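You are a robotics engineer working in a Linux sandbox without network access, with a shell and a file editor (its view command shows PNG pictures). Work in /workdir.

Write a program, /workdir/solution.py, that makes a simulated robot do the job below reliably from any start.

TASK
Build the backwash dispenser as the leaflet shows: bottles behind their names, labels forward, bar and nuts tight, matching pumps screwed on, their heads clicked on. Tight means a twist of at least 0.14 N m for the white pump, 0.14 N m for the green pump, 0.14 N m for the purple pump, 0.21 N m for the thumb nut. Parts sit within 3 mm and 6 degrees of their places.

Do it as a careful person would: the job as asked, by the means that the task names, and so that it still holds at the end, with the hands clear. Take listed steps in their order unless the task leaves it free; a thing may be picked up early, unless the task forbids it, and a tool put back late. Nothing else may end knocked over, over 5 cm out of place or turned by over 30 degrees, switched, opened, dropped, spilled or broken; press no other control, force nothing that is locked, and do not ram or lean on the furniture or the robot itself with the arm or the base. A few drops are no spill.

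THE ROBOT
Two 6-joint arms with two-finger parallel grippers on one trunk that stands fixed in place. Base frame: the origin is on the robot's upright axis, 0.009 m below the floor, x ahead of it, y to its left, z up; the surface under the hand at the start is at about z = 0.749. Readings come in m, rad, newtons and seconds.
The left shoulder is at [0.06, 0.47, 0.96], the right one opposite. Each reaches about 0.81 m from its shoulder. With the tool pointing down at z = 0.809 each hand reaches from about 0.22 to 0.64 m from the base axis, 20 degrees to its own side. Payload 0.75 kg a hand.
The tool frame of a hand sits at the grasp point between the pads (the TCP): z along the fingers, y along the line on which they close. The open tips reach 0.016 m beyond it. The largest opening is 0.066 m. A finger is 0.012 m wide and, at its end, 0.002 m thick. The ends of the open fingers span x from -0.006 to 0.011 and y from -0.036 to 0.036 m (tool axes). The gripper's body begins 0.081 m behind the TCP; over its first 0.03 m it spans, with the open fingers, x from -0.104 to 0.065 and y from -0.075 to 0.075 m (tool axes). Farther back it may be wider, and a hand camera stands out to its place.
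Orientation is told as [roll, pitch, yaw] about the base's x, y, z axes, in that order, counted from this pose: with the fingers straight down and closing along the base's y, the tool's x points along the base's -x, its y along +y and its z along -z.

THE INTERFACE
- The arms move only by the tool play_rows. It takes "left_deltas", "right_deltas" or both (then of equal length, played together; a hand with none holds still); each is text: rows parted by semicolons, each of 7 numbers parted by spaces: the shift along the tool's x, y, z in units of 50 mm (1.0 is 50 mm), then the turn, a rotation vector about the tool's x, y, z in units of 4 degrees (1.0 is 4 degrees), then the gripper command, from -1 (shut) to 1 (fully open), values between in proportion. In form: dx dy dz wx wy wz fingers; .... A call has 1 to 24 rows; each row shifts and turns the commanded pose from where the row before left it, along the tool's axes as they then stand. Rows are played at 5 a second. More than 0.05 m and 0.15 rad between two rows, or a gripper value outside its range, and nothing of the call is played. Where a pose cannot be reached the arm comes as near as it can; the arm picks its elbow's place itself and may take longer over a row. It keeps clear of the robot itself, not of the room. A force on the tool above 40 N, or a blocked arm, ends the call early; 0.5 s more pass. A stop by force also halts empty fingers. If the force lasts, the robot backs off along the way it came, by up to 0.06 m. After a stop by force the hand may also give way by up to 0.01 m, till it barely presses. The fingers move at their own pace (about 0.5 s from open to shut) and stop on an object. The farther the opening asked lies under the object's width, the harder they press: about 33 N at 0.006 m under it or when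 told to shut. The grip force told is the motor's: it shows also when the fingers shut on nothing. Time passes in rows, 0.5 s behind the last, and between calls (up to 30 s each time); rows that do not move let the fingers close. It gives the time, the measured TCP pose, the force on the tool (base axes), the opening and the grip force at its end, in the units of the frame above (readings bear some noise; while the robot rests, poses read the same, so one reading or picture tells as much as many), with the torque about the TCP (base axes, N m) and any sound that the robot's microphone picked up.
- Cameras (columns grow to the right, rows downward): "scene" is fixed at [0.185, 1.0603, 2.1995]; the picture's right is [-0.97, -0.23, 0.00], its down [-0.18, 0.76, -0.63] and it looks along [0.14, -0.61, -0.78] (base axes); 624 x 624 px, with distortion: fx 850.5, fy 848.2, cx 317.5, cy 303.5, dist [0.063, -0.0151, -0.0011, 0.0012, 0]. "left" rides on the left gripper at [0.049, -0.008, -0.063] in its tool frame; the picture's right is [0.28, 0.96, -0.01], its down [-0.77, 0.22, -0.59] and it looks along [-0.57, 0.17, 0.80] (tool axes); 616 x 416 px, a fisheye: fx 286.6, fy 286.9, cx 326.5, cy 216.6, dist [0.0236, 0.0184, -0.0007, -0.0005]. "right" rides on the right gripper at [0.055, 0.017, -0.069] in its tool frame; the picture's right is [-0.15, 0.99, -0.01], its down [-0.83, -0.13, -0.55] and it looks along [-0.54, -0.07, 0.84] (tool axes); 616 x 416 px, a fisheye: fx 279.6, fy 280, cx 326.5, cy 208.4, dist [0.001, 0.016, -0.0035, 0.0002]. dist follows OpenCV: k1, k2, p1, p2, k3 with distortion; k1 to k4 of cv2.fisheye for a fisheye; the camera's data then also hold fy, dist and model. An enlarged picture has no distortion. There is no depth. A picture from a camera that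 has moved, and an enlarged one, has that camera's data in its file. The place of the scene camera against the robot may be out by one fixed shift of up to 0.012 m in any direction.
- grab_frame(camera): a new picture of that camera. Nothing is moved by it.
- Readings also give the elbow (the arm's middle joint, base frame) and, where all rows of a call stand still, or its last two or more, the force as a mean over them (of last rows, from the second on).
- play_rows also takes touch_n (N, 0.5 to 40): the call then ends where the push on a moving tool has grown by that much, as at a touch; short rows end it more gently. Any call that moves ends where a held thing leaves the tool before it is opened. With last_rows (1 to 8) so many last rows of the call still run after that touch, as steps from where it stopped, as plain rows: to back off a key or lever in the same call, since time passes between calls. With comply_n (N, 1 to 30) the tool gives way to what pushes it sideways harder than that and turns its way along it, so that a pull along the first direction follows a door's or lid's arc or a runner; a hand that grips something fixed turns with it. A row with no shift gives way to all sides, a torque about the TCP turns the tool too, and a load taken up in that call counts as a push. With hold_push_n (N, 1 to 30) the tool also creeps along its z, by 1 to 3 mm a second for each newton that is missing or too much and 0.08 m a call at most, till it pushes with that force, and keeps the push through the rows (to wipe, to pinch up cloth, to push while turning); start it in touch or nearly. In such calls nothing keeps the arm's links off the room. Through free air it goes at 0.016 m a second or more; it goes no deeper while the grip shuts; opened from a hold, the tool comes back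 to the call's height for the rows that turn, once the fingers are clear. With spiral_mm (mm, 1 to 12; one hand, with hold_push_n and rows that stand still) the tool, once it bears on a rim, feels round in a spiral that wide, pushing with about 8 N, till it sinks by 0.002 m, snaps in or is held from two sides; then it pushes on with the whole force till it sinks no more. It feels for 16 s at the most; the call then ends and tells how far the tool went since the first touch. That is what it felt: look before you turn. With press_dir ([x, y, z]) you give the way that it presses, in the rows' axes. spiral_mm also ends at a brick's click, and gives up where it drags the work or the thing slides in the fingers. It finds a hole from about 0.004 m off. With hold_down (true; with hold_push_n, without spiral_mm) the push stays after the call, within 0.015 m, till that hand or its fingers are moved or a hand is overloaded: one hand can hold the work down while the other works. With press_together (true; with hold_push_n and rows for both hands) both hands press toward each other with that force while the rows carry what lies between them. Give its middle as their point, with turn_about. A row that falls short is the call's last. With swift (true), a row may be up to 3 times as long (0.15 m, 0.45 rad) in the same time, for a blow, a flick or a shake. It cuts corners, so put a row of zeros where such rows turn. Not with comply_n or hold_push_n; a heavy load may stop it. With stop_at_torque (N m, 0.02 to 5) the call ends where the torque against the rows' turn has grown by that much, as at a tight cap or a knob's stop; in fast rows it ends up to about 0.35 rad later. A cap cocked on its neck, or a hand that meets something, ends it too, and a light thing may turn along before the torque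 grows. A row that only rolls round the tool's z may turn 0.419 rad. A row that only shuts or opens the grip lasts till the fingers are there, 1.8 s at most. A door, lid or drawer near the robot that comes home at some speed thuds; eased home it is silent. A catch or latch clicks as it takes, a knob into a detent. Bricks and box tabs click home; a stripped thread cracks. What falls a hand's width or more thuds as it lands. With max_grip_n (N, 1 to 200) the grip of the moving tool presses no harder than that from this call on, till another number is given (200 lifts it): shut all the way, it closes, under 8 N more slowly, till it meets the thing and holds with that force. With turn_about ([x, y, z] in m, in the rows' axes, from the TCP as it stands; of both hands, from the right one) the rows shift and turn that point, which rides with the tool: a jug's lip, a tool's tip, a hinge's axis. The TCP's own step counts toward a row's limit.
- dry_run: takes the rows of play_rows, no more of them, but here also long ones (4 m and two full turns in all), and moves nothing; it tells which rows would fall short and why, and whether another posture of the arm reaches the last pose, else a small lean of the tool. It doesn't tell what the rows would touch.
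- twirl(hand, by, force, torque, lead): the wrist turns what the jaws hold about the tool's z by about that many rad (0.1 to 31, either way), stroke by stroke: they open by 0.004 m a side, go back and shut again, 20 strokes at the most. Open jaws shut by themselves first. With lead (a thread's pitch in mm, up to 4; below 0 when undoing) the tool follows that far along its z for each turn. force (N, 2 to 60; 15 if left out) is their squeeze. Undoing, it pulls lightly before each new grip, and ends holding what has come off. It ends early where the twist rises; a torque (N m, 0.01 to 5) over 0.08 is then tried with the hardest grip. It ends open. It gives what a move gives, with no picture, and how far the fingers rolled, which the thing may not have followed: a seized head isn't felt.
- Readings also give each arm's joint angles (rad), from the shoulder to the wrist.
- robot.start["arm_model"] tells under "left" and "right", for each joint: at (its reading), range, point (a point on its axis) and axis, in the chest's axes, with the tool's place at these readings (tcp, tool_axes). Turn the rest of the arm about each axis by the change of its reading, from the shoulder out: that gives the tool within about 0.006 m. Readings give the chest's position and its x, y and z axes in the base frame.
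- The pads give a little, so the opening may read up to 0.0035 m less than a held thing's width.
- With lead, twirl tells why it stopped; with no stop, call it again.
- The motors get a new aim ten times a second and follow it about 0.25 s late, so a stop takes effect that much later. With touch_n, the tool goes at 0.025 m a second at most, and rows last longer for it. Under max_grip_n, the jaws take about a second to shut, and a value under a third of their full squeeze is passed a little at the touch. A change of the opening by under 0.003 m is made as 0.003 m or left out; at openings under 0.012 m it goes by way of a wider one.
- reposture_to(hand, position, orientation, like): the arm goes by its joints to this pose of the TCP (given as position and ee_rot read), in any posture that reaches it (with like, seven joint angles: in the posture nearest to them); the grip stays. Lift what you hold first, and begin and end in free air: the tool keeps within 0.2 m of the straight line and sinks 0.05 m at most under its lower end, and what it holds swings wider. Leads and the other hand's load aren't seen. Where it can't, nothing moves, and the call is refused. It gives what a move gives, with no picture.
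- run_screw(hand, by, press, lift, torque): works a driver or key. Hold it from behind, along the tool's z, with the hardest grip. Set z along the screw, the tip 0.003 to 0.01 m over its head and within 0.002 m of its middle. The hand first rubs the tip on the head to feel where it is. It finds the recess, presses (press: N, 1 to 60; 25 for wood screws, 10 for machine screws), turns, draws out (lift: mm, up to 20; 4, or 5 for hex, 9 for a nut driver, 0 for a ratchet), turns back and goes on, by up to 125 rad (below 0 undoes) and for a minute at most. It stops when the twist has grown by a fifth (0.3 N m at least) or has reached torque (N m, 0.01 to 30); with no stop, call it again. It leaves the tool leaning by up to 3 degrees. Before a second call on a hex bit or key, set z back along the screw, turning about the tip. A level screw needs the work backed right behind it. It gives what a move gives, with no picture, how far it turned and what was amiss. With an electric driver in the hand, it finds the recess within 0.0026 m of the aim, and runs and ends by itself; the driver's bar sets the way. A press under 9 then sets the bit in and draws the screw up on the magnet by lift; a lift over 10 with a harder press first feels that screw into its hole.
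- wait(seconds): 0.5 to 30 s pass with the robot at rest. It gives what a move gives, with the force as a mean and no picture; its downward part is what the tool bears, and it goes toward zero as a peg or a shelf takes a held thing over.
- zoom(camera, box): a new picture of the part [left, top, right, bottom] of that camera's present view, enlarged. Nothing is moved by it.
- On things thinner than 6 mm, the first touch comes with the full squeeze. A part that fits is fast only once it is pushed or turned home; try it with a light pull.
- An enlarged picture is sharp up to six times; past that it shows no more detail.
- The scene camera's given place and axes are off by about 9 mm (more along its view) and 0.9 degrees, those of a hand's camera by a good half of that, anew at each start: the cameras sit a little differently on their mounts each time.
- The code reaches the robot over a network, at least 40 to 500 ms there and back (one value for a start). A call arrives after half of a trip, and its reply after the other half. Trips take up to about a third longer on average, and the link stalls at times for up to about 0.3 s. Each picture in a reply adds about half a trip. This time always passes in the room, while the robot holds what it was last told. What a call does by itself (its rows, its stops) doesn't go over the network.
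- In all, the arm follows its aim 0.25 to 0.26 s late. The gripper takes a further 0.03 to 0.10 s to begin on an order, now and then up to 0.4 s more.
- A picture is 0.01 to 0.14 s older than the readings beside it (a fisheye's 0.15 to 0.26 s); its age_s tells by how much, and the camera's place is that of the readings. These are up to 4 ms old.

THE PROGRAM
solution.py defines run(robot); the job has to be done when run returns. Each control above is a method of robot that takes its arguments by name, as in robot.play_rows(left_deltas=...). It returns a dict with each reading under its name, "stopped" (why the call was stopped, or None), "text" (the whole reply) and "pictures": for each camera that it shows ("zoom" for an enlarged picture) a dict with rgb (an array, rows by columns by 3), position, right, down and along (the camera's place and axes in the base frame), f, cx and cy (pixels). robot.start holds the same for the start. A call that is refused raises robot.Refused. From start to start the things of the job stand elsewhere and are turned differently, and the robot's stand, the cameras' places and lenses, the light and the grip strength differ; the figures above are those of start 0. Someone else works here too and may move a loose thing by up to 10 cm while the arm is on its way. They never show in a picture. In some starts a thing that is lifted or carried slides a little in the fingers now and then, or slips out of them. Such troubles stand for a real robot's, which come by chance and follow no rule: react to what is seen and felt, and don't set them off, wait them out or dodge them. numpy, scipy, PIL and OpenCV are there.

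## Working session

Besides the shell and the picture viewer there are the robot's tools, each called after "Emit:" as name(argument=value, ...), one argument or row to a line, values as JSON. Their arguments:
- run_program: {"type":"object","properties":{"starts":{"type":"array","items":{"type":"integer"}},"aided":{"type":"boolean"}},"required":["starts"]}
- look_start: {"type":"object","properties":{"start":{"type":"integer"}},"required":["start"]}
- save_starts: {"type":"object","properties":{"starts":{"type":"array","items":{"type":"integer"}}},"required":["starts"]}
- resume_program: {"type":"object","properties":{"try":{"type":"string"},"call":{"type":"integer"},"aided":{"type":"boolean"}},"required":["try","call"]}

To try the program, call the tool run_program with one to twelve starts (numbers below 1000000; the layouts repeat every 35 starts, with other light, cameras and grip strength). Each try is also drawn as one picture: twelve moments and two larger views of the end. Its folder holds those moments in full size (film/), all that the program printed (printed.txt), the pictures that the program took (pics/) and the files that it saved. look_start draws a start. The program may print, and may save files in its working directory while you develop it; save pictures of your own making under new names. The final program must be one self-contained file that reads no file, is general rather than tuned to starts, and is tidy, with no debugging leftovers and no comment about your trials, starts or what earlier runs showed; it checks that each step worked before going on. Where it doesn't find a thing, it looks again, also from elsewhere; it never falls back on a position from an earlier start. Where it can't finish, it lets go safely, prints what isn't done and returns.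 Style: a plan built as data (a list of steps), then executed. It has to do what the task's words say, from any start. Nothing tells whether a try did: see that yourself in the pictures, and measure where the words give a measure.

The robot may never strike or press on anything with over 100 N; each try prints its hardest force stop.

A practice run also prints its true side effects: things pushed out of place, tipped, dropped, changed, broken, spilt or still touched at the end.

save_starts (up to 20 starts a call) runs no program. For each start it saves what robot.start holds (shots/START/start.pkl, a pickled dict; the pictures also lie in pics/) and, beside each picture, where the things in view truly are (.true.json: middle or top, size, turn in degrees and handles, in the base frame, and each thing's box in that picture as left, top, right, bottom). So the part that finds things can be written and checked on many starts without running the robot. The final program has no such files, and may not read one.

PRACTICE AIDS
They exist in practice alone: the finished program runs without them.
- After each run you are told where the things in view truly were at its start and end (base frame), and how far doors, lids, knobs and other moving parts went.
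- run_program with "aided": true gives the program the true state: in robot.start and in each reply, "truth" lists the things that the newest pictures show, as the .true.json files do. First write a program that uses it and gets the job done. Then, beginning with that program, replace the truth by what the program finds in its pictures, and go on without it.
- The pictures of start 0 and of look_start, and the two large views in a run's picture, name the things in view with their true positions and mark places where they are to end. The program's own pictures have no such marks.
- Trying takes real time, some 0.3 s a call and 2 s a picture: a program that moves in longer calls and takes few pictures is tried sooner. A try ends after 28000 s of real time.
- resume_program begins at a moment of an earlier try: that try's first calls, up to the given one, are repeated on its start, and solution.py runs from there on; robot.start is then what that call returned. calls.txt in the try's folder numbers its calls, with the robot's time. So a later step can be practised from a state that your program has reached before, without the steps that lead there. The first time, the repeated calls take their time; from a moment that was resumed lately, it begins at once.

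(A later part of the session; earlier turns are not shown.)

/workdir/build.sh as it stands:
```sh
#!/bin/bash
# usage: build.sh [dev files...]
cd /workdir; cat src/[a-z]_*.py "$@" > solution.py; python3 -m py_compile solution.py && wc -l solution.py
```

```bash
cd /workdir && cat src/d_model.py src/e_fit.py
```

```text
# ---------------------------------------------------------------- shapes

class Shape:
    """The edges and solids of a thing at its nominal size, in its own frame. Built from millimetres."""

    def __init__(self):
        self.points, self.tangents, self.radii = np.zeros((0, 3)), np.zeros((0, 3)), np.zeros(0)
        self.boxes, self.rods = [], []

    def add(self, points, tangents, radius=0.0):
        self.points = np.vstack([self.points, points / 1000])
        self.tangents = np.vstack([self.tangents, np.broadcast_to(unit(tangents), points.shape)])
        self.radii = np.append(self.radii, np.full(len(points), radius / 1000))
        return self

    def line(self, a, b, count, radius=0.0):
        a, b = np.array(a, float), np.array(b, float)
        return self.add(a + (b - a) * (np.arange(count)[:, None] + 0.7) / (count + 0.4), b - a, radius)

    def rectangle(self, x, half_x, half_y, z, spacing, corner=0.0):
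        for side in (-1, 1):
            self.line([x - half_x + corner, side * half_y, z], [x + half_x - corner, side * half_y, z],
                      round(2 * half_x / spacing))
            self.line([x + side * half_x, corner - half_y, z], [x + side * half_x, half_y - corner, z],
                      round(2 * half_y / spacing))
        return self

    def circle(self, x, radius, z, count):
        around = np.array([heading(a) for a in np.arange(count) * 2 * np.pi / count])
        return self.add(around * radius + [x, 0, z], np.cross(UP, around))

    def box(self, low, high):
        self.boxes.append((np.array(low) / 1000, np.array(high) / 1000))
        return self

    def rod(self, x, radius, bottom, top, count=0):
        """An upright cylinder, with count points on each side of its outline."""
        self.rods.append(np.array([x, radius, bottom, top]) / 1000)
        return self.line([x, 0, bottom], [x, 0, top], count, radius).line([x, 0, bottom], [x, 0, top], count, -radius)

    def edges(self, eye):
        """The edge points. Those of round surfaces lie on the outline that is seen from eye."""
        across = np.cross(self.tangents, eye - self.points)
        sine = np.minimum(np.abs(self.radii) / np.maximum(norm(across), 1e-6), 1)[:, None]
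        across = unit(across)
        return self.points + np.abs(self.radii[:, None]) * sine * np.cross(across, self.tangents) \
            + self.radii[:, None] * np.sqrt(1 - sine ** 2) * across

    def hides(self, points, eye, grow):
        """Which points have one of the solids, grown by grow, between them and eye."""
        way = eye - points
        way[np.abs(way) < 1e-9] = 1e-9
        hidden = np.zeros(len(points), bool)
        for low, high in self.boxes:
            a, b = (low - grow - points) / way, (high + grow - points) / way
            hidden |= np.maximum(np.minimum(a, b).max(1), 0) < np.minimum(np.maximum(a, b).min(1), 1)
        flat = np.sum(way[:, :2] ** 2, 1)
        for x, radius, bottom, top in self.rods:
            off = points[:, :2] - [x, 0]
            nearest = -np.sum(off * way[:, :2], 1) / flat
            half = np.sqrt(np.maximum(nearest ** 2 - (np.sum(off ** 2, 1) - (radius + grow) ** 2) / flat, 0))
            a, b = (bottom - grow - points[:, 2]) / way[:, 2], (top + grow - points[:, 2]) / way[:, 2]
            hidden |= np.maximum(np.maximum(nearest - half, np.minimum(a, b)), 0) \
                < np.minimum(np.minimum(nearest + half, np.maximum(a, b)), 1)
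        return hidden

    def distance(self, points):
        """How far each point is from the nearest solid, counted up to 0.1 m."""
        corners = np.reshape(self.boxes + [([x - r, -r, low], [x + r, r, high]) for x, r, low, high in self.rods], (-1, 3))
        near = np.all((points > corners.min(0) - 0.1) & (points < corners.max(0) + 0.1), -1)
        distances, points = np.full(near.shape, 0.1), points[near]
        outside = [np.maximum(low - points, points - high) for low, high in self.boxes]
        outside += [np.stack([norm(points[:, :2] - [x, 0]) - radius, bottom - points[:, 2], points[:, 2] - top], 1)
                    for x, radius, bottom, top in self.rods]
        distances[near] = np.min([norm(np.maximum(d, 0)) for d in outside], axis=0, initial=0.1)
        return distances


PITCH, POST, BAR_SEAT, STUD_TOP = 75.0, 138.0, 103.0, 121.0  # on the base, in millimetres


def base_shape():
    shape = Shape().rectangle(0, 111.6, 35.9, 31.9, 7).box([-111.6, -35.9, 0], [111.6, 35.9, 31.9])
    shape.rectangle(0, 154.5, 41.8, 11.4, 14).box([-155, -42, 0], [155, 42, 11.4])
    for slot in (-1, 0, 1):
        shape.rectangle(slot * PITCH, 26.9, 26.9, 31.9, 7)
    for x in (-POST, POST):
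        shape.rod(x, 7, 11.4, BAR_SEAT, 10).circle(x, 7, BAR_SEAT, 10)
        shape.rod(x, 2.95, BAR_SEAT, STUD_TOP - 1.6, 5).circle(x, 2, STUD_TOP, 8)
    return shape


def bottle_shape():
    shape = Shape().box([-26.2, -21.8, 4], [26.2, 21.8, 85]).box([-21.8, -26.2, 4], [21.8, 26.2, 85])
    shape.box([-21.8, -21.8, 0], [21.8, 21.8, 89.4]).rod(0, 11.7, 98, 118, 5).rod(0, 10.6, 89, 98)
    for x, y, radius in itertools.product((-21.8, 21.8), (-21.8, 21.8), (-4, 4)):
        shape.line([x, y, 4], [x, y, 85], 10, radius)
        shape.line([x, y, 4], [-y, x, 4], 10, radius).line([x, y, 85], [-y, x, 85], 10, radius)
    return shape.circle(0, 9.3, 118, 24).circle(0, 10.6, 118, 16)


def bar_shape():
    shape = Shape().rectangle(0, 152, 21, 6, 8).box([-152, -21, 0], [152, 21, 6])
    for slot in (-1, 0, 1):
        shape.circle(slot * PITCH, 13.5, 6, 24)
    return shape.circle(-POST, 3.5, 6, 8).circle(POST, 3.5, 6, 8)


def nut_shape():
    shape = Shape().rod(0, 7, 0, 3.8).rod(0, 13.5, 3.8, 12.9, 3).circle(0, 13.4, 3.8, 24).circle(0, 13.4, 12.9, 24)
    return shape.circle(0, 12.96, 13.7, 32).circle(0, 3.3, 13.7, 20)


def pump_shape():
    shape = Shape().rod(0, 2, -85, 0, 8).rod(0, 16.2, 0, 16, 5).circle(0, 16, 0.2, 24).circle(0, 15.7, 17.2, 30)
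    shape.rod(0, 6.5, 17.2, 25.2, 3).circle(0, 6.5, 17.2, 8).circle(0, 6.5, 25.2, 12)
    return shape.rod(0, 3.35, 25.2, 32.9, 4).circle(0, 3.35, 25.2, 10).circle(0, 3.35, 32.9, 8).circle(0, 2.6, 34.2, 12)


def head_shape():
    shape = Shape().rod(0, 12.6, 16, 20).circle(0, 12.58, 20, 30).rod(0, 10.8, 0, 16, 4).circle(0, 10.8, 0, 20)
    for side in (-1, 1):
        shape.line([0, -14, 16.7], [0, -28, 16.7], 10, 2.9 * side)
    return shape.box([-2.3, -34, 14], [2.3, -10, 18.6])


def stud_shape():
    return Shape().rod(0, 2.98, 0, 10.4, 9).circle(0, 2.98, 10.4, 12).circle(0, 2, 12, 16)


# The shape; the turn after which its edges look the same (0: round); in millimetres, the height of its foot
# over the table where it waits, and over the foot of the thing that it is mounted on.
Kind = namedtuple("Kind", "shape period waits_at sits_at")
KINDS = {
    "base": Kind(base_shape(), np.pi, 0, None),
    "stud": Kind(stud_shape(), 0, None, 109),
    "bottle": Kind(bottle_shape(), np.pi / 2, 0, 12),
    "bar": Kind(bar_shape(), np.pi, 12, BAR_SEAT),
    "pump": Kind(pump_shape(), 0, 100, 105),
    "head": Kind(head_shape(), 2 * np.pi, 0, 25.3),
    "nut": Kind(nut_shape(), 0, 0, 0),
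}


class Thing:
    """A thing's frame has its origin at the foot and z up; the front is toward -y."""

    def __init__(self, kind, pose=None, size=1.0, shape=None, colour=None):
        self.kind, self.pose, self.size, self.colour = kind, pose, size, colour
        self.shape = shape or KINDS[kind].shape
        self.host, self.along = None, 0.0  # what it goes on, and where along that
        self.mounted, self.engaged = False, False  # whether it is on, and whether its thread or catch may have taken

    def __str__(self):
        return f"{self.colour} {self.kind}" if self.colour else self.kind

    @property
    def place(self):
        return self.pose[:3, 3]

    @property
    def seat(self):
        return self.host.at(self.along, 0, KINDS[self.kind].sits_at)

    @property
    def is_over_seat(self):
        return self.host is not None and norm(gap(self.seat, self.pose)[:2]) < 0.025

    def at(self, x, y, z):
        """The frame at a place on the thing, given in millimetres of its nominal size."""
        return self.pose @ frame(np.array([x, y, z]) * self.size / 1000)

    def outer(self, points):
        return apply(self.pose, np.asarray(points) * self.size)

    def inner(self, points):
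        return apply(inverse(self.pose), points) / self.size

    def hides(self, points, eye):
        return self.shape.hides(self.inner(points), self.inner(eye), -0.0006)

    def distance(self, points):
        return self.shape.distance(self.inner(points)) * self.size


# ---------------------------------------------------------------- fitting shapes to pictures

FAINT = 0.02  # the step in log brightness per pixel that counts as half an edge
DRAWS = np.random.default_rng(0).standard_normal((1500, 7))
DRAWS[0] = 0


def outline(thing, view, others):
    """The thing's visible edge points: pixels, normals, and how its shift, turn and size move them across the edge."""
    local = thing.shape.edges(thing.inner(view.eye))
    points = thing.outer(local)
    seen = view.sees(points, [thing, *others])
    points = points[seen]
    pixels = view.project(points)
    along = unit(view.project(thing.outer(local + 1e-4 * thing.shape.tangents)[seen]) - pixels)
    normals = along[:, ::-1] * [1, -1]
    depth = (points - view.eye) @ view.pose[:3, 2]
    slope = np.c_[normals * view.f, -np.sum(normals * (pixels - view.centre), 1)] @ view.pose[:3, :3].T / depth[:, None]
    lever = points - thing.place
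    return pixels, normals, np.c_[slope, np.cross(lever, slope), np.sum(lever * slope, 1)]


def edge_profiles(view, pixels, normals, reach):
    """The strength of edges that run square to each normal, at whole pixels from -reach to reach."""
    offsets = np.arange(-reach - 1, reach + 2)
    grid = pixels[:, None, None] + normals[:, None, None] * offsets[:, None, None] \
        + (normals[:, ::-1] * [1, -1])[:, None, None] * np.array([-1, 1])[:, None]
    values = sample(view.log, grid)
    middle = values[:, :, 0] + values[:, :, 1]
    across, along = norm(middle[:, 2:] - middle[:, :-2]) / 4, norm(values[:, 1:-1, 0] - values[:, 1:-1, 1]) / 2
    return np.maximum(across - along, 0)


def nearest_edges(view, pixels, normals, reach):
    """How far along each normal the likeliest edge lies, and how clear it is (0 to 1)."""
    strength = edge_profiles(view, pixels, normals, reach + 1)
    before, middle, after = strength[:, :-2], strength[:, 1:-1], strength[:, 2:]
    offsets = np.arange(-reach, reach + 1)
    merit = np.sqrt(middle) * ((middle >= before) & (middle > after)) * np.exp(-(offsets / (reach + 1)) ** 2)
    at = np.arange(len(pixels)), merit.argmax(1)
    fine = 0.5 * (after[at] - before[at]) / np.maximum(2 * middle[at] - before[at] - after[at], 1e-6)
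    clear = middle[at] ** 2 / (middle[at] ** 2 + FAINT ** 2) * (merit[at] > 0)
    return offsets[at[1]] + np.clip(fine, -0.5, 0.5), clear


def leeway(across, height, yaw=0.0, tilt=0.0, size=0.0):
    return np.diag([across, across, height, tilt, tilt, yaw, size])


def fit(thing, views, spread, others=()):
    """Move the thing, within about spread, to where its edges lie on those in the views.

    Gives the share of its visible edges that the views bear out.
    """
    pose, size = thing.pose, thing.size
    others = [other for other in others if other is not thing and norm(other.place - pose[:3, 3]) < 0.3]

    def outlines(amounts):
        change = spread @ amounts
        thing.pose, thing.size = nudged(pose, change[:6]), size * (1 + change[6])
        found = [(view, *outline(thing, view, others)) for view in views]
        return [entry for entry in found if len(entry[1]) >= 12]

    amounts = np.zeros(7)
    found = outlines(amounts)
    views = [entry[0] for entry in found]
    if not views:
        return 0.0
    every = sum(len(entry[1]) for entry in found) // 300 + 1
    effect = np.vstack([entry[3][::every] for entry in found]) @ spread
    doubt = np.median(norm(effect))
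    reach = int(np.clip(4 * doubt, 6, 80))
    profiles = np.vstack([edge_profiles(v, pixels[::every], normals[::every], reach) for v, pixels, normals, _ in found])
    profiles = profiles / (profiles + 2 * FAINT)
    votes = np.concatenate([np.full(len(entry[1][::every]), sum(norm(v.eye - entry[0].eye) < 0.001 for v in views) ** -0.7)
                            for entry in found])
    votes = votes / votes.sum()
    trials, scatter = 1.3 * DRAWS, np.eye(7)
    for _ in range(6):
        merit = ndimage.gaussian_filter1d(profiles, max(0.25 * np.median(norm(effect @ scatter)), 0.5), axis=1)
        columns = np.clip(trials @ effect.T + reach + 0.5, 0, 2 * reach).astype(int)
        best = trials[np.argsort(0.001 * np.sum(trials ** 2, 1) - merit[np.arange(len(merit)), columns] @ votes)[:20]]
        scatter = 0.6 * np.linalg.cholesky(np.cov(best.T) + 1e-4 * np.eye(7))
        trials = np.repeat(best, len(DRAWS) // 20, axis=0) + DRAWS @ scatter.T
    amounts = best[0]
    support = 0.0
    for width in (0.0012, 0.0008, 0.0006, 0.0005, 0.0005):
        normal, pull, borne, expected = np.eye(7), -amounts, 0.0, 1e-9
        for view, pixels, normals, effect in outlines(amounts):
            detail = np.median(norm(effect[:, :3]))
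            offset, clear = nearest_edges(view, pixels, normals, 2 + int(width * detail))
            noise = 0.5 + 0.25 * width * detail
            weight = clear / (1 + (offset / noise) ** 2) / (1.5 * noise) ** 2
            effect = effect @ spread
            normal, pull = normal + effect.T * weight @ effect, pull + effect.T @ (weight * offset)
            borne += detail * np.sum(clear * np.exp(-(offset / (2 * noise)) ** 2))
            expected += detail * len(clear)
        amounts, support = amounts + np.linalg.solve(normal, pull), borne / expected
    outlines(amounts)
    return support


class Overhead:
    """The edges of several views, laid over one another on level planes. They agree where an edge has that height."""

    CELL = 0.002
    CORNER = np.array([0.1, -0.72])
    CELLS = (384, 720)

    def __init__(self, views):
        self.views, self.spectra = views, {}
        self.places = self.CORNER + self.CELL * np.stack(np.indices(self.CELLS), -1)

    def flat(self, view, z):
        """The view's picture on the plane at height z, and how much it counts in each cell."""
        to_camera = view.pose[:3, :3].T @ np.c_[[0, self.CELL, 0], [self.CELL, 0, 0], [*self.CORNER, z] - view.eye]
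        warp = np.array([[view.f, 0, view.centre[0]], [0, view.f, view.centre[1]], [0, 0, 1]]) @ to_camera
        image, free = (cv2.warpPerspective(image, warp, self.CELLS[::-1], flags=cv2.WARP_INVERSE_MAP | cv2.INTER_LINEAR,
                                           borderMode=cv2.BORDER_REPLICATE) for image in (view.log, view.free))
        way = np.insert(self.places[4::8, 4::8], 2, z, axis=-1) - view.eye
        detail = np.clip(0.001 * view.f * -way[..., 2] / norm(way) ** 2, 0, 1) * (way @ view.pose[:3, 2] > 0.02)
        return image, free * cv2.resize(np.float32(detail ** 2), self.CELLS[::-1])

    def edges(self, z):
        """For each cell a complex number: its size is the edge's clearness, its angle twice the edge's direction."""
        total, weights = np.zeros(self.CELLS, np.complex64), 0.3
        for view in self.views:
            image, weight = self.flat(view, z)
            gx, gy = (cv2.Sobel(image, -1, *order, scale=1 / 8) for order in ((0, 1), (1, 0)))
            xx, yy, xy = (cv2.transform(product, np.ones((1, 3))) for product in (gx * gx, gy * gy, gx * gy))
            share = weight / (xx + yy + (2 * FAINT) ** 2)
            total.real += (yy - xx) * share
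            total.imag -= 2 * xy * share
            weights = weights + weight
        return total / weights

    def candidates(self, kind, foot, size, count):
        """The likeliest upright poses of a kind of thing whose foot is at that height."""
        shape, period = KINDS[kind].shape, KINDS[kind].period
        points = shape.edges(10 * UP)
        on_top = (np.abs(shape.tangents[:, 2]) < 0.1) & (points[:, 2] > 0.005) & ~shape.hides(points, 10 * UP, -0.001)
        heights, counts = np.unique(shape.points[on_top, 2], return_counts=True)
        heights = heights[counts > 0.4 * counts.max()]
        for height in heights:
            z = round(foot + height * size, 3)
            if z not in self.spectra:
                self.spectra[z] = fft.fft2(self.edges(z))
        radius = norm(shape.points[np.isin(shape.points[:, 2], heights), :2]).max()
        best, best_yaw = np.zeros(self.CELLS, np.float32), np.zeros(self.CELLS)
        for yaw in np.arange(0, period + 1e-6, 0.005 / radius):
            spectrum = 0
            for height in heights:
                level = on_top & (shape.points[:, 2] == height)
                cells = np.round(points[level] @ rot_z(yaw).T * size / self.CELL).astype(int)
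                stencil = np.zeros(self.CELLS, np.complex64)
                np.add.at(stencil, tuple(cells.T[:2]), (shape.tangents[level] @ rot_z(yaw).T @ [1, 1j, 0]) ** 2)
                spectrum = spectrum + self.spectra[round(foot + height * size, 3)] * fft.fft2(stencil).conj()
            score = fft.ifft2(spectrum).real
            best_yaw[score > best] = yaw
            best = np.maximum(best, score)
        peaks = sorted(zip(*np.nonzero((best == ndimage.maximum_filter(best, 13)) & (best > 0.2 * best.max()))),
                       key=lambda cell: -best[cell])
        return [frame([*self.places[cell], foot], rot_z(best_yaw[cell])) for cell in peaks[:count]]
```

```bash
cd /workdir && cat src/g_plan.py; cat dev/log.py
```

```text
# ---------------------------------------------------------------- choosing grips, places and ways

# In millimetres: height of the pads' middle on the thing, how far the tips reach past it, width of the thing there,
# opening to come with. In radians: greatest lean of the tool, direction of the fingers' flat side on the thing and
# how far that may be off.
Grip = namedtuple("Grip", "height depth width opening lean facing sector")
GRIPS = {
    "bottle": Grip(108, 8, 22.3, 46, 0.7, 0, np.pi),
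    "bar": Grip(3.5, 6.5, 41.2, 60, 0.4, 0, 0.01),
    "nut": Grip(8.5, 5.5, 25.2, 40, 0.8, 0, np.pi),
    "pump": Grip(9.5, 7, 30.3, 44, 1.1, 0, np.pi),
    "head": Grip(15, 9, 22.5, 40, 0.7, np.pi / 2, 0.7),
}
# Millimetres over its seat at which a thing is clear of everything, meets its host, has surely gone in,
# and comes to rest without screwing or pressing.
Descent = namedtuple("Descent", "clear mouth caught loose")
DESCENTS = {
    "bottle": Descent(130, 20, 10, 0),
    "bar": Descent(52, 27, 7, 0),
    "nut": Descent(42, 12, 9.8, 6.5),
    "pump": Descent(108, 13, 10.8, 7.5),
    "head": Descent(38, 9, 7.8, 5),
}
YAWS, LEANS = np.arange(48) * np.pi / 24, np.arange(12) / 10
ATTITUDES = np.array([[tool_pose([0, 0, 0], yaw, lean) for yaw in YAWS] for lean in LEANS])
TURNED = (np.arange(len(YAWS))[:, None] + np.arange(len(YAWS))) % len(YAWS)
PAD, TIP = 0.003, 0.016  # the middle of the finger tips, along the tool's x and z
HOVER = 0.03
Leg = namedtuple("Leg", "arm grip goal cost")  # grip: the tool's pose in the thing's frame


def hand_balls(opening):
    """Balls that wrap the hand: middles in the tool's frame, and radii."""
    balls = [(3 + x * (6 + 23 * back), side * (500 * opening + 2 + y * 22 * back), 16 - 66 * back, 1 + 6 * back)
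             for back in (0, 0.15, 0.35, 0.65, 1) for x, y in ((-1, 0.3), (0, 1), (1, 0.3)) for side in (-1, 1)]
    balls += [(x, y, -85, 20) for x in (-12, 12) for y in range(-60, 61, 30)]
    balls += [(55, y, -77, 17) for y in (-10, 10)] + [(x, 0, -117, 34) for x in (-95, -50, 25)]
    balls += [(0, 0, z, 48) for z in (-125, -165, -205)]
    return np.array(balls) / 1000


def clearance(poses, balls, things, table):
    """The least room between the balls, carried to each of the poses, and the things or the table."""
    middles = poses[..., None, :3, 3] + balls[:, :3] @ np.swapaxes(poses[..., :3, :3], -1, -2)
    distances = middles[..., 2] - table
    for thing in things:
        distances = np.minimum(distances, thing.distance(middles))
    return np.min(distances - balls[:, 3], -1)


def grips_on(thing):
    """The tool's pose in the thing's frame, for each lean and yaw."""
    grip = GRIPS[thing.kind]
    return frame([0, 0, grip.height * thing.size / 1000]) @ ATTITUDES @ frame([-PAD, 0, grip.depth / 1000 - TIP])


def grip_costs(rig, thing, pose, rise, obstacles=None):
    """How ill each grip (arm, lean, yaw) suits the thing at pose. Without obstacles, only the reach counts."""
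    grip, tools = GRIPS[thing.kind], pose @ grips_on(thing)
    raised = frame(UP * rise) @ tools
    costs = np.array([0.7 * arm.strain(tools) + 0.3 * arm.strain(raised) for arm in rig.arms])
    off = np.abs(wrap(YAWS - grip.facing, np.pi))
    costs += np.where(off <= grip.sector, 0.2 * (off / grip.sector) ** 2 * (grip.sector < 1), np.inf)
    costs += np.where(LEANS <= grip.lean, LEANS ** 2, np.inf)[:, None]
    usable = np.isfinite(costs).any(0)
    if obstacles is not None:
        way = np.array([frame(UP * height) for height in (0.005, min(rise, HOVER))])[:, None] @ tools[usable]
        room = clearance(way, hand_balls(grip.opening * thing.size / 1000), obstacles, rig.bench.height - 0.008).min(0)
        costs[:, usable] += np.where(room > 0, np.maximum(1 - room / 0.008, 0), np.inf)
    return costs


def cheapest_legs(first, second):
    """For each turn of the thing on its way, the least cost of one grip that serves both ends."""
    return (first[:, :, None] + second[:, :, TURNED]).min((0, 1, 3))


def best_leg(rig, thing, first, second, goal, turn):
    costs = first + second[:, :, TURNED[turn]]
    hand, lean, yaw = np.unravel_index(costs.argmin(), costs.shape)
    return Leg(rig.arms[hand], grips_on(thing)[lean, yaw], goal @ frame(axes=rot_z(YAWS[turn])), costs.min())


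def alike_turns(thing):
    """The turns with which the thing sits equally well in its seat."""
    return np.arange(0, len(YAWS), {"nut": 1, "pump": 1, "bar": len(YAWS) // 2}.get(thing.kind, len(YAWS)))


def descent_of(thing):
    return Descent(*np.array(DESCENTS[thing.kind]) * thing.size / 1000)


def seat_rise(thing):
    return descent_of(thing).clear


def lift_of(thing):
    """How far the thing has to rise straight up from where it is."""
    if thing.is_over_seat:
        return max(seat_rise(thing) - gap(thing.seat, thing.pose)[2], HOVER)
    return 0.1 * thing.size if thing.kind == "pump" else HOVER


def pick_costs(rig, thing):
    return grip_costs(rig, thing, thing.pose, lift_of(thing), rig.bench.but(thing))


def direct_leg(rig, thing, seat):
    """The best single grip that takes the thing from where it is to its seat."""
    first, last = pick_costs(rig, thing), grip_costs(rig, thing, seat, seat_rise(thing), rig.bench.but(thing))
    turns = alike_turns(thing)
    return best_leg(rig, thing, first, last, seat, turns[cheapest_legs(first, last)[turns].argmin()])


class Floor:
    """A map of the table in which each cell tells, bit by bit, which things are near. The last bit is the table's edge."""

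    CELL = 0.004
    CORNER = np.array([0.0, -0.8])

    def __init__(self, bench, margins, edge_margin):
        places = self.CORNER + self.CELL * np.stack(np.indices((240, 400)), -1)
        self.bits = ((bench.in_from_edge(places) < edge_margin) | (places[..., 0] < 0.22)) << len(margins)
        for bit, (thing, margin) in enumerate(margins.items()):
            for height in (0.005, 0.016):
                self.bits |= (thing.distance(np.insert(places, 2, bench.height + height, -1)) < margin) << bit

    def under(self, points):
        """The bits that any point in each set of points has."""
        cells = np.clip((points[..., :2] - self.CORNER) / self.CELL + 0.5, 0, np.array(self.bits.shape) - 1).astype(int)
        return np.bitwise_or.reduce(self.bits[cells[..., 0], cells[..., 1]], -1)


def footprint(thing):
    """Points some 2 cm apart that cover the thing as seen from above, in its own frame."""
    points = thing.shape.edges(10 * UP) * [thing.size, thing.size, 0]
    points = points[np.argsort(-norm(points))]
    return points[np.unique(np.round(points / 0.022), axis=0, return_index=True)[1]]


def staging_leg(rig, thing, seat, keep_clear=()):
    """The best way to a free place on the table from which one grip takes the thing to its seat."""
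    bench = rig.bench
    others = bench.but(thing)
    small = thing.kind in ("nut", "head")
    margins = {other: 0.06 if small and other.kind in ("base", "bottle", "stand", "leaflet") else 0.025 for other in others}
    margins.update({ghost: 0.03 for ghost in keep_clear})
    margins.update({ghost: 0.07 for ghost in keep_clear[-1:] if small})
    floor = Floor(bench, margins, 0.015)
    first, last = pick_costs(rig, thing), grip_costs(rig, thing, seat, seat_rise(thing), None if keep_clear else others)
    last = last[:, :, TURNED[alike_turns(thing)]].min(2)
    outlines = np.array([footprint(thing) @ rot_z(yaw).T for yaw in YAWS])

    def rated(place, obstacles=None):
        free = floor.under(place + outlines) == 0
        if not free.any():
            return np.inf, None
        middle = grip_costs(rig, thing, frame(place), HOVER, obstacles)
        costs = np.where(free, cheapest_legs(first, middle) + np.minimum(cheapest_legs(last, middle), 20), np.inf)
        way = norm(place - thing.place) + norm(place - seat[:3, 3])
        return costs.min() + way, best_leg(rig, thing, first, middle, frame(place), costs.argmin())

    places = [np.array([x, y, bench.height]) for x in np.arange(0.27, 0.63, 0.025) for y in np.arange(-0.55, 0.56, 0.025)]
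    places.sort(key=lambda place: rated(place)[0])
    for first_place in range(0, 60, 6):
        cost, leg = min((rated(place, others) for place in places[first_place:first_place + 6]), key=lambda entry: entry[0])
        if np.isfinite(cost):
            return leg._replace(cost=cost)
    return Leg(None, None, None, np.inf)


STATIONS = np.array([-POST, -PITCH, 0, PITCH, POST]) / (2 * POST) + 0.5  # from one post to the other
MOVING_PRICE = {"nut": 0.8, "head": 0.8, "bottle": 1.2, "bar": 3.0}
Pull = namedtuple("Pull", "end start goal")  # which post, from where to where


def base_faults(rig, posts, limit):
    """For each pair of post places, by how much it misses what the arms need, and what it costs them."""
    stations = posts[:, None, 0] + STATIONS[:, None] * (posts[:, None, 1] - posts[:, None, 0])
    reach = {arm: arm.distance(stations) for arm in rig.arms}
    upright = np.minimum(*reach.values())
    along = 0.075 * unit(posts[:, 1] - posts[:, 0])
    pump_arm, bottle_arm, bar_arm = (rig.nearest_arm(rig.bench.all(kind)[0].place) for kind in ("pump", "bottle", "bar"))
    bar_wrist = np.minimum(bar_arm.distance(stations[:, 2] + along), bar_arm.distance(stations[:, 2] - along))
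    missing = np.maximum(upright - limit, 0).sum(1) + np.maximum(reach[pump_arm][:, 1:4] - 0.655, 0).sum(1)
    cost = 12 * np.maximum(upright - 0.52, 0).sum(1) + np.clip((bar_wrist - 0.54) / 0.03, 0, 1) * 4 \
        + np.clip((reach[pump_arm] - 0.62) / 0.07, 0, 1).sum(1) * 1.5 \
        + np.clip((reach[bottle_arm][:, 1:4] - 0.63) / 0.05, 0, 1).sum(1) * 1.5
    return missing, cost


def towed(posts, ends, shifts):
    """Both posts along pulls on one of them. The other post trails like a trailer's axle."""
    which = np.arange(len(posts))
    head, tail = posts[which, ends] @ [1, 1j], posts[which, 1 - ends] @ [1, 1j]
    shift = (shifts @ [1, 1j])[:, None] * np.linspace(0.125, 1, 8)
    length = np.abs(head - tail)[:, None]
    slant = 2 * np.arctan(np.tan(np.angle((head - tail)[:, None] / shift) / 2) * np.exp(-np.abs(shift) / length))
    head = head[:, None] + shift
    pair = np.stack([head, head - length * np.exp(1j * (np.angle(shift) + slant))], -1)
    pair = np.where(ends[:, None, None] == 0, pair, pair[..., ::-1])
    return np.stack([pair.real, pair.imag], -1)


def can_tow(arm, starts, shifts):
    """Roughly, whether the arm can hold a post all along each pull with a finger behind it."""
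    ends = np.stack([starts, starts + shifts])
    out, way = unit(ends.mean(0) - arm.shoulder[:2]), unit(shifts)
    along = np.sum(out * way, -1)[:, None]
    out = unit(unit(out - along * way) + np.clip(along, -0.5, 0) * way)
    return (arm.distance(ends).max(0) < 0.555) | (arm.distance(ends - 0.12 * out).max(0) < 0.56)


def base_between(base, posts):
    return Thing("base", frame([*posts.mean(0), base.pose[2, 3]], rot_z(bearing(posts[1] - posts[0]))), base.size)


def plan_pulls(rig, chance):
    """Pulls that bring the base where each nut and pump can be turned from straight above.

    Gives the pulls, the things that are in their way, and the base along that way.
    """
    bench, base = rig.bench, rig.bench.base
    posts = base.outer([[-POST / 1000, 0, 0], [POST / 1000, 0, 0]])[None, :, :2]
    rim = footprint(base)
    here = np.vstack([apply(base.pose, rim + UP * height) for height in (0.005, 0.016)])
    others = [thing for thing in bench.but(base) if thing.kind not in ("pump", "stud")]
    margins = {thing: min(0.02, thing.distance(here).min() - 0.004) for thing in others}
    on_the_way = Floor(bench, margins, min(0.003, bench.in_from_edge(here).min() - 0.004))
    at_the_end = Floor(bench, {t: 0.055 if t.kind in ("nut", "head") else m for t, m in margins.items()}, 0.0)
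    prices = np.array([MOVING_PRICE.get(thing.kind, 1000) for thing in others] + [1000])

    def touched(floor, pairs):
        along = unit(pairs[..., 1, :] - pairs[..., 0, :])
        axes = np.stack([along, along[..., ::-1] * [-1, 1]], -2)
        return floor.under((pairs.mean(-2, keepdims=True) + rim[:, :2] @ axes).reshape(len(pairs), -1, 2))

    def price(bits):
        return (bits[:, None] >> np.arange(len(prices)) & 1) @ prices

    spent, bits, stories, best = np.zeros(1), np.zeros(1, int), [()], (500, None, None)
    for count in range(6):
        missing, cost = base_faults(rig, posts, 0.547 if count else 0.556)
        in_the_way = bits | touched(at_the_end, posts)
        total = spent + cost + price(in_the_way) + 1000 * (missing > 0)
        if total.min() < best[0]:
            best = total.min(), stories[total.argmin()], in_the_way[total.argmin()]
        promise = spent + 0.5 * cost + price(bits) + 12 * missing
        order = [k for k in np.argsort(promise) if spent[k] + price(bits[k:k + 1])[0] + 1 < best[0]]
        if not order:
            break
        distinct = np.sort(np.unique(np.round(posts[order] / 0.035), axis=0, return_index=True)[1])[:150]
        parents = chance.choice(np.array(order)[distinct], 24000)
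        ends = chance.integers(2, size=len(parents))
        shifts = unit(chance.normal(size=(len(parents), 2))) * (0.012 + 0.29 * chance.random((len(parents), 1)) ** 1.5)
        starts = posts[parents, ends]
        held = np.any([can_tow(arm, starts, shifts) for arm in rig.arms], axis=0)
        steady = np.sum(shifts * unit(posts[parents, 1 - ends] - starts), -1) < 0.09
        parents, ends, shifts, starts = (values[held & steady] for values in (parents, ends, shifts, starts))
        ways = towed(posts[parents], ends, shifts)
        posts, spent, bits = ways[:, -1], spent[parents] + 1 + 3 * norm(shifts), bits[parents] | touched(on_the_way, ways)
        stories = [stories[parent] + ((Pull(end, start, start + shift), way),)
                   for parent, end, start, shift, way in zip(parents, ends, starts, shifts, ways)]
    _, story, in_the_way = best
    if story is None:
        raise Failed("there is no way to draw the base within reach")
    ghosts = [base] + [base_between(base, pair) for _, way in story for pair in way]
    return [pull for pull, _ in story], [thing for bit, thing in enumerate(others) if in_the_way >> bit & 1], ghosts


# ======================= dev only
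import pickle,os,re,time,glob,traceback
np.set_printoptions(precision=1,suppress=True,linewidth=220)
LOG=open('log.txt','w',buffering=1); G=dict(n=0,t=0,pic=0,rig=None,truth={},im=0,trace=None)
def log(*a): print('%d/%.0f'%(G['n'],G['t']),*a,file=LOG)
def start_no(): return int(re.search(r'start(\d+)',os.getcwd()).group(1))
def txt(r): return ' | '.join(l for l in r['text'].split('\n') if l and not re.match(r'(left|right)[_ ]|chest|t:|stops so far',l))
LAST={}; TRAIL=[]
def watch():
    TRAIL.append((G['n'],G['truth']))
    for t in G['truth']:
        n=t['name']; c=np.array(t['centre'])
        if n=='thumb nut':
            L=LAST.setdefault(n,[])
            if not any(norm(c-x)<.005 for x in L):
                if len(L)>=2 and G.get('busy')!='nut': log('   MOVED nut',c*1e3,t['tilt'])
                L.append(c)
            continue
        b=G.get('busy','?').split()
        if n in LAST and norm(c-LAST[n][0])>.005 and not(b[0] in n and n.endswith(b[-1])): log('   MOVED',n,(c-LAST[n][0])*1e3,'yaw',t['yaw']-LAST[n][1],'tilt',t['tilt'],'since',LAST[n][2])
        LAST[n]=c,t['yaw'],G['n']
class Spy:
    def __init__(s,r): s.r=r; s.start=r.start
    def __getattr__(s,k):
        f=getattr(s.r,k)
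        if k=='Refused': return f
        def g(**kw):
            G['n']+=1; r=f(**kw); G['t']=r.get('t',G['t'])
            if k in('play_rows','wait') and txt(r): log('   !!',txt(r)[:230])
            if 'truth' in r: T=r['truth']; G['truth']=T['things'] if isinstance(T,dict) else T
            if 'truth' in r and k=='zoom': watch()
            return r
        return g
def tr(thing):
    c=[t for t in G['truth'] if (thing.colour or '') in t['name'] and t['name'].endswith(thing.kind)]
    if not c or thing.pose is None: return ''
    t=min(c,key=lambda t:norm(np.array(t['centre'])-thing.place)); return 'T%s y%d t%d'%(np.int_(np.array(t['centre'])*1e3),t['yaw'],t['tilt'])
def ps(P): return '%s y%.1f t%.1f'%(P[:3,3]*1e3,np.degrees(yaw_of(P)),np.degrees(tilt_of(P)))
def overlay(v,thing,others,size=420):
    im=np.ascontiguousarray((255*(v.rgb[...,::-1]/255.)**.8).astype(np.uint8)); k=size/im.shape[0]; im=cv2.resize(im,None,fx=k,fy=k,interpolation=cv2.INTER_AREA)
    for x in (outline(thing,v,others)[0]+.5)*k-.5: cv2.circle(im,tuple((x*16).astype(int)),18,(0,0,255),-1,cv2.LINE_AA,4)
    return im
_fit=fit
def fit(thing,views,spread,others=()):
    s=_fit(thing,views,spread,others); G['fit']=(s,thing,others); return s
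def patch(o,name):
    old=getattr(o,name) if o else globals()[name]
    def deco(f):
        w=lambda *a,**k:f(old,*a,**k)
        setattr(o,name,w) if o else globals().__setitem__(name,w)
    return deco
@patch(Bench,'refit')
def _(old,self,thing,views,spread,*a,**k):
    P=thing.pose; ok=old(self,thing,views,spread,*a,**k); s,t,others=G['fit']; G['im']+=1
    log('  fit#%d'%G['im'],thing,'%.2f'%s,'' if ok else 'NO',gap(P,t.pose)*1e3,ps(t.pose),tr(thing))
    try: cv2.imwrite('f%03d.jpg'%G['im'],np.hstack([overlay(v,t,others) for v in views[:3]]))
    except Exception as e: log('overlay',e)
    return ok
@patch(Arm,'nudge')
def _(old,self,key,shift,*a,**k):
    r=old(self,key,shift,*a,**k)
    if G['trace'] is not None: e=(apply(self.pose,key)-G['target'])*1e3; G['trace'].append('%.1f/%.1f'%(norm(e[:2]),e[2]))
    return r
@patch(Arm,'lower')
def _(old,self,key,target,mouth,*a,**k):
    e=(apply(self.pose,key)-target)*1e3; G['trace']=['%.1f/%.1f'%(norm(e[:2]),e[2])]; G['target']=target
    try: return old(self,key,target,mouth,*a,**k)
    finally: log('  lower m%.1f'%(mouth*1e3),*G['trace'],'F',self.force); G['trace']=None
@patch(Rig,'route')
def _(old,self,arm,goal):
    r=old(self,arm,goal)
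    if G.get('routes'): log('  route',arm.hand,*[np.int_(arm.pose_at(q)[:3,3]*1e3) for q in r])
    return r
@patch(Rig,'survey')
def _(old,self,*parts):
    log(' look_for',*map(str,parts)); P={t:t.pose for t in self.bench.parts}
    try: return old(self,*parts)
    finally:
        for t in self.bench.parts:
            if t.pose is not None and t.kind!='stud' and (P[t] is None or np.abs(P[t]-t.pose)[:3,3].max()>.003): log('   found',t,ps(t.pose),'s%.3f'%t.size)
@patch(None,'pick')
def _(old,rig,thing,leg):
    G['busy']='?'; T=thing.pose@leg.grip; log(' pick',thing,leg.arm.hand,'lean %.1f cost %.1f'%(np.pi-tilt_of(T),leg.cost),'r %.2f->%.2f'%(leg.arm.distance(thing.place),leg.arm.distance(leg.goal[:3,3])),'to',ps(leg.goal)); return old(rig,thing,leg)
@patch(None,'grasp')
def _(old,arm,thing):
    G['busy']=str(thing)
    try: return old(arm,thing)
    finally: log('  grasp w%.1f g%.0f'%(arm.width*1e3,arm.reply[arm.hand+'_grasp_force']),arm.pose[:3,3]*1e3,tr(thing))
@patch(None,'is_seated')
def _(old,rig,arm,thing,*a):
    r=old(rig,arm,thing,*a); log('  seated',thing,r,seat_offset(thing)*1e3); return r
@patch(None,'roll')
def _(old,arm,angle,*a,**k):
    q=arm.q[5]; r=old(arm,angle,*a,**k); m=arm.reply[arm.hand+'_wrist_torque'][2]
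    if angle>1: log('  roll %.2f M%.2f'%(abs(arm.q[5]-q),m),arm.pose[:3,3]*1e3)
    G.setdefault('felt',[]).append(m); return r
@patch(None,'twist_up')
def _(old,*a):
    G['felt']=[]; r=old(*a); log('  twist',*G['felt']); return r
@patch(None,'tow')
def _(old,rig,pull): G['busy']='base'; log(' tow',pull.end,pull.start*1e3,pull.goal*1e3); return old(rig,pull)
@patch(None,'colours_of_names')
def _(old,base,side,views,things):
    r=old(base,side,views,things); log('  names',side,[greenness(p,views,things) for p in name_plates(base,side)],r)
    im=views[-1].rgb[...,::-1].copy()
    for x in views[-1].project(name_plates(base,side).reshape(-1,3)): cv2.circle(im,tuple(x.astype(int)),1,(0,0,255),-1)
    cv2.imwrite('names%d.jpg'%side,im); return r
RAW=[]
@patch(Arm,'lead_after')
def _(old,self,asked,moved): RAW.append((G['n'],self.hand=='left',*self.q,*asked,*moved,*self.force)); return old(self,asked,moved)
@patch(Arm,'slide')
def _(old,self,shift,pace=.003,**k):
    P=self.pose; r=old(self,shift,pace,**k)
    if pace>.005 and self.fingers<-.9 and not self.held: log('   pull',shift*1e3,gap(P,self.pose)[:3]*1e3,'F',self.force,'w%.1f'%(self.width*1e3))
    return r
@patch(None,'is_home')
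def _(old,rig,arm,thing,*a):
    r=old(rig,arm,thing,*a); log('  home',thing,r,seat_offset(thing)*1e3); return r
@patch(None,'recover')
def _(old,rig):
    try: return old(rig)
    except Exception as e: log('EXC in recover',type(e).__name__,e); raise
def checkpoint(rig,k):
    B=rig.bench
    D=dict(k=k,n=G['n'],arms=[(a.errors,a.told_mount,a.lead,a.fingers) for a in rig.arms],scene=rig.scene.errors,B=(B.height,B.size,B.edges),
      fix={n:(t.pose,t.size,t.shape.__dict__) for n,t in B.fixtures.items()},parts=[{**t.__dict__,'shape':None,'host':t.host and B.parts.index(t.host)} for t in B.parts])
    pickle.dump(D,open('/workdir/cache/ck/%d_%.1f.pkl'%(start_no(),G['t']),'wb'))
@patch(Rig,'__init__')
def _(old,rig,robot):
    old(rig,robot); G['rig']=rig; D=G.get('ck')
    if D:
        B=rig.bench
        for a,x in zip(rig.arms,D['arms']): a.errors,a.told_mount,a.lead,a.fingers=x
        rig.scene.errors=D['scene']; B.height,B.size,B.edges=D['B']; B.missing=[]
        for n,(P,s,d) in D['fix'].items(): sh=Shape(); sh.__dict__.update(d); B.fixtures[n]=Thing(n,P,s,sh)
        for t,d in zip(B.parts,D['parts']): t.__dict__.update({**d,'shape':t.shape,'host':None if d['host'] is None else B.parts[d['host']]})
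def judge(robot):
    T=robot.grab_frame(camera='scene').get('truth')
    if not T: return
    T=G['truth']; b=[t for t in T if t['name']=='dispenser base'][0]; s=b['size'][0]/.31; B=frame(b['centre'][:2]+[b['foot_top_z'][0]],rot_z(np.radians(b['yaw'])))
    for t in sorted(T,key=lambda t:t['name'].split()[-1]):
        k=t['name'].split()[-1]; top={'bottle':130,'bar':109,'nut':122.7,'pump':151.2,'head':163.7}.get(k)
        if top: p=apply(inverse(B),t['centre'][:2]+[t['foot_top_z'][1]])*1e3/s; log('J',t['name'],p-[0,0,top],'%d'%wrap(t['yaw']-b['yaw'],360),t['tilt'])
_run=run
def run(robot):
    robot=Spy(robot); k0=0; G['t']=robot.start['t']
    if robot.start['t']>1:
        f=min(glob.glob('/workdir/cache/ck/%d_*.pkl'%start_no()),key=lambda f:abs(float(f.split('_')[-1][:-4])-robot.start['t']))
        G['ck']=pickle.load(open(f,'rb')); k0=G['ck']['k']; G['n']=G['ck']['n']; log('resume',f)
        robot.start={**robot.start,**robot.wait(seconds=.5)}
        robot.start['pictures']={c:robot.grab_frame(camera=c)['pictures'][c] for c in HANDS+('scene',)}
    def wrapped(k,st):
        def f(rig,*a):
            if k<k0 or k>=G.get('stop',99): return
            if k and not any(x.held for x in rig.arms) and not rig.bench.missing: checkpoint(rig,k)
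            log('STEP',k,st.text,'cpu%.0f'%time.process_time())
            try: return st.action(rig,*a)
            except Exception as e: log('EXC',type(e).__name__,e); raise
        return st._replace(action=f)
    PLAN[:]=[wrapped(k,st) for k,st in enumerate(PLAN)]
    try: _run(robot)
    except Exception: log(traceback.format_exc()); print(traceback.format_exc()[-300:])
    judge(robot); np.save('raw.npy',np.array(RAW)); pickle.dump(TRAIL,open('trail.pkl','wb'))
```

```bash
cd /workdir && ./build.sh dev/log.py && cat sumlog.py && cat src/c_calib.py
```

```text
2344 solution.py
import sys,glob,re,numpy as np
for d in sorted(glob.glob('/workdir/runs/%s_start*'%sys.argv[1]),key=lambda d:int(d.split('start')[-1])):
    L=[re.sub(' +',' ',l.rstrip()) for l in open(d+'/log.txt')]
    J=[l for l in L if ' J ' in l]; bad=[]
    for l in J:
        n=l.split(' J ')[1].split(' [')[0]; v=np.array(l.split('[')[1].split(']')[0].split(),float); y,t=map(float,l.split(']')[1].split()); k=n.split()[-1]
        x=min(abs(abs(v[0])-a) for a in ((138,) if k=='nut' else (0,) if k=='bar' else (0,75)))
        yy=abs((y+90)%180-90) if k=='bar' else abs(y) if k in('bottle','head') else 0
        if x>2 or abs(v[1]+(11.2 if k=='head' else 0))>2 or abs(v[2])>1.7 or yy>3 or t>3: bad.append('%s %s y%d t%d'%(k,v,y,t))
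    steps=[l for l in L if 'STEP' in l]
    print('==',d.split('start')[-1],L[-1].split()[0],steps[-1].split('STEP')[1][:40] if steps else '','J%d'%len(J),'BAD %d %s'%(len(bad),bad[:1] if len(bad)>3 else bad) if bad else 'ok')
    seen={}
    for l in L:
        l=re.sub(r'stops so far[^|]*\|? ?|; the commanded.*|stopped in row \d+ | Setback','',l)
        if re.search(sys.argv[2] if len(sys.argv)>2 else r'EXC|MOVED|Error|!! (?!\(\w+ hand\): the torque|heard: snap).',l): a,b=l.split(' ',1); seen.setdefault(b[:90],[]).append(a.split('/')[0])
    for b,a in list(seen.items())[:9]: print('   ',','.join(a[:5]),b)


# ---------------------------------------------------------------- calibration

def feature_tracks(views):
    """Points seen in several views: the view, track number and pixel of each sighting."""
    sift, matcher = cv2.SIFT_create(1100, contrastThreshold=0.02, enable_precise_upscale=True), cv2.BFMatcher()
    pixels, marks = [], []
    for view in views:
        grey = cv2.cvtColor(view.rgb, cv2.COLOR_RGB2GRAY)
        grey = cv2.convertScaleAbs(grey, alpha=230 / max(np.percentile(grey, 97), 40))
        keys, descriptors = sift.detectAndCompute(grey, None)
        pixels.append(np.array([key.pt for key in keys]).reshape(-1, 2))
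        marks.append(descriptors)
    first = np.cumsum([0] + [len(p) for p in pixels])
    links = [np.zeros((0, 2), int)]
    for i, a in enumerate(views):
        for j, b in enumerate(views[:i]):
            if min(len(pixels[i]), len(pixels[j])) < 20 or norm(a.eye - b.eye) < 0.01:
                continue
            pairs = np.array([(m.queryIdx, m.trainIdx) for m, other in matcher.knnMatch(marks[i], marks[j], 2)
                              if m.distance < 0.72 * other.distance], int).reshape(-1, 2)
            pairs = pairs[norm(pixels[i][pairs[:, 0]] - pixels[j][pairs[:, 1]]) > 4]  # not the fingers
            across = np.cross(a.rays(pixels[i][pairs[:, 0]]), b.rays(pixels[j][pairs[:, 1]]))
            pairs = pairs[np.abs(across @ unit(a.eye - b.eye)) < 0.25]
            if len(pairs) < 16:
                continue
            _, good = cv2.findEssentialMat((pixels[i][pairs[:, 0]] - a.centre) / a.f,
                                           (pixels[j][pairs[:, 1]] - b.centre) / b.f,
                                           np.eye(3), cv2.RANSAC, 0.999, 0.8 / min(a.f, b.f))
            if good is not None and good.sum() >= 14:
                links.append(pairs[good.ravel() > 0] + [first[i], first[j]])
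    links = np.vstack(links)
    graph = sparse.coo_matrix((np.ones(len(links)), links.T), (first[-1], first[-1]))
    return np.repeat(np.arange(len(views)), np.diff(first)), connected_components(graph, False)[1], np.vstack(pixels)


def summed(index, values, count):
    total = np.zeros((count,) + values.shape[1:])
    np.add.at(total, index, values)
    return total


def error_effect(view):
    """How the errors of a view's arm or camera shift and turn that view."""
    arm = view.camera.arm
    if not arm:
        return np.eye(6)
    _, points, axes = arm.chain.links(view.q + arm.errors[:6])
    joints = np.vstack([np.cross(axes, view.eye - points).T, axes.T])
    foot = np.eye(6)
    foot[:3, 3:] = -skew(view.eye - points[0])
    return np.hstack([joints, np.kron(np.eye(2), view.tool[:3, :3]), foot[:, :5]])


def adjust_bundle(views):
    """Set the errors of the arms and cameras so that all views agree. Gives the points seen."""
    seen_in, track, pixel = feature_tracks(views)
    owners = list(dict.fromkeys(view.camera.arm or view.camera for view in views))
    first = np.cumsum([0] + [len(owner.errors) for owner in owners])
    count = len(views)
    spread = np.concatenate([owner.ERROR_SPREAD for owner in owners] + [[0.00015] * 3 + [0.0005] * 3] * count)
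    state = np.concatenate([owner.errors for owner in owners] + [np.zeros(6 * count)])
    focal, centre = np.array([v.f for v in views]), np.array([v.centre for v in views])
    keep, points = np.ones(len(track), bool), None
    for scale in (20, 8, 3, 1.2, 0.6, 0.4):
        keep &= np.bincount(track, keep)[track] >= 3
        if keep.sum() < 200:
            raise Failed("the cameras see too little in common")
        seen_in, pixel = seen_in[keep], pixel[keep]
        kept, track = np.unique(track[keep], return_inverse=True)
        xy = (pixel - centre[seen_in]) / focal[seen_in, None]
        points = None if points is None else points[kept]
        for _ in range(4):
            poses = np.array([nudged(v.pose, j) for v, j in zip(views, state[first[-1]:].reshape(-1, 6))])[seen_in]
            eye, axes = poses[:, :3, 3], poses[:, :3, :3]
            if points is None:
                rays = unit(np.einsum("nij,nj->ni", axes, np.c_[xy, np.ones(len(xy))]))
                off_ray = np.eye(3) * 1.002 - rays[:, :, None] * rays[:, None]
                pull = summed(track, off_ray @ (eye + 0.4 * rays)[..., None], len(kept))
                points = np.linalg.solve(summed(track, off_ray, len(kept)), pull)[..., 0]
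            reach = points[track] - eye
            local = np.einsum("nji,nj->ni", axes, reach)
            depth = np.maximum(local[:, 2:], 0.05)
            error = (local[:, :2] / depth - xy) * focal[seen_in, None]
            weight = 1 / (0.7 * np.hypot(scale, norm(error)))
            by_local = np.concatenate([np.broadcast_to(np.eye(2), (len(xy), 2, 2)), -xy[..., None]], 2)
            by_point = (by_local * (focal[seen_in] * weight / depth[:, 0])[:, None, None]) @ axes.transpose(0, 2, 1)
            by_view = np.concatenate([-by_point, by_point @ skew(reach)], 2)
            point_t, view_t = by_point.transpose(0, 2, 1), by_view.transpose(0, 2, 1)
            residual = (error * weight[:, None])[..., None]
            point_cov = np.linalg.inv(summed(track, point_t @ by_point, len(kept)) + 30 * np.eye(3))
            point_slope = summed(track, point_t @ residual, len(kept))
            blocks, shape = (track, np.searchsorted(seen_in, np.arange(count + 1))), (6 * count, 3 * len(kept))
            mixed = sparse.bsr_matrix((view_t @ by_point, *blocks), shape)
            reduced = sparse.bsr_matrix((view_t @ by_point @ point_cov[track], *blocks), shape)
            normal = sparse.block_diag(list(summed(seen_in, view_t @ by_view, count))) - reduced @ mixed.T
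            slope = summed(seen_in, view_t @ residual, count).ravel() - reduced @ point_slope.ravel()
            effect = np.hstack([np.zeros((6 * count, first[-1])), np.eye(6 * count)])
            for i, view in enumerate(views):
                k = owners.index(view.camera.arm or view.camera)
                effect[6 * i:6 * i + 6, first[k]:first[k + 1]] = error_effect(view)
            effect *= spread
            step = -np.linalg.solve(effect.T @ (normal @ effect) + np.eye(len(state)), effect.T @ slope + state / spread)
            state = state + step * spread
            points = points - (point_cov @ (point_slope + (mixed.T @ (effect @ step)).reshape(-1, 3, 1)))[..., 0]
            for k, owner in enumerate(owners):
                owner.errors = state[first[k]:first[k + 1]]
            for view in views:
                view.place()
        keep = norm(error) < 3 * scale
    return points[np.bincount(track, keep) >= 4]


# ahead, to the arm's own side, height, lean, roll about the camera's axis
CALIBRATION_STOPS = [(0.36, 0.36, 1.06, 0.25, 0.0), (0.47, 0.30, 1.00, 0.15, -0.85), (0.50, 0.14, 1.04, 0.55, -1.0),
                     (0.44, 0.10, 0.98, 0.0, 0.0), (0.44, 0.0, 0.98, 0.55, 0.0), (0.33, 0.05, 0.98, 0.15, 0.85),
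                     (0.47, 0.16, 1.08, 0.4, 1.1), (0.47, 0.27, 1.02, 0.8, 0.3)]
TABLE_AHEAD = np.array([0.72, 0.0, 0.85])


def calibrate(arms, scene):
    """Look across the table from several postures, and find where the hands and cameras truly are.

    Gives the points seen and the views.
    """
    views = []
    arms[1].swing([arms[1].solve(arms[1].rest)])
    for arm in arms:
        side = SIDE[arm.hand]
        for ahead, aside, height, lean, roll in CALIBRATION_STOPS:
            place = np.array([ahead, side * aside, height])
            pose = tool_pose(place, bearing(TABLE_AHEAD - place), lean)
            posture = arm.solve(pose @ frame(axes=rot(np.array([-0.57, 0, 0.82]) * roll * side)))
            if posture is not None and arm.swing([posture]):
                views.append(arm.camera.wide())
        arm.swing([arm.solve(arm.rest)])
    views.append(scene.wide())
    points = adjust_bundle(views)
    views.append(scene.look(points[norm(points - np.median(points, axis=0)) < 0.22]))
    return adjust_bundle(views), views
```

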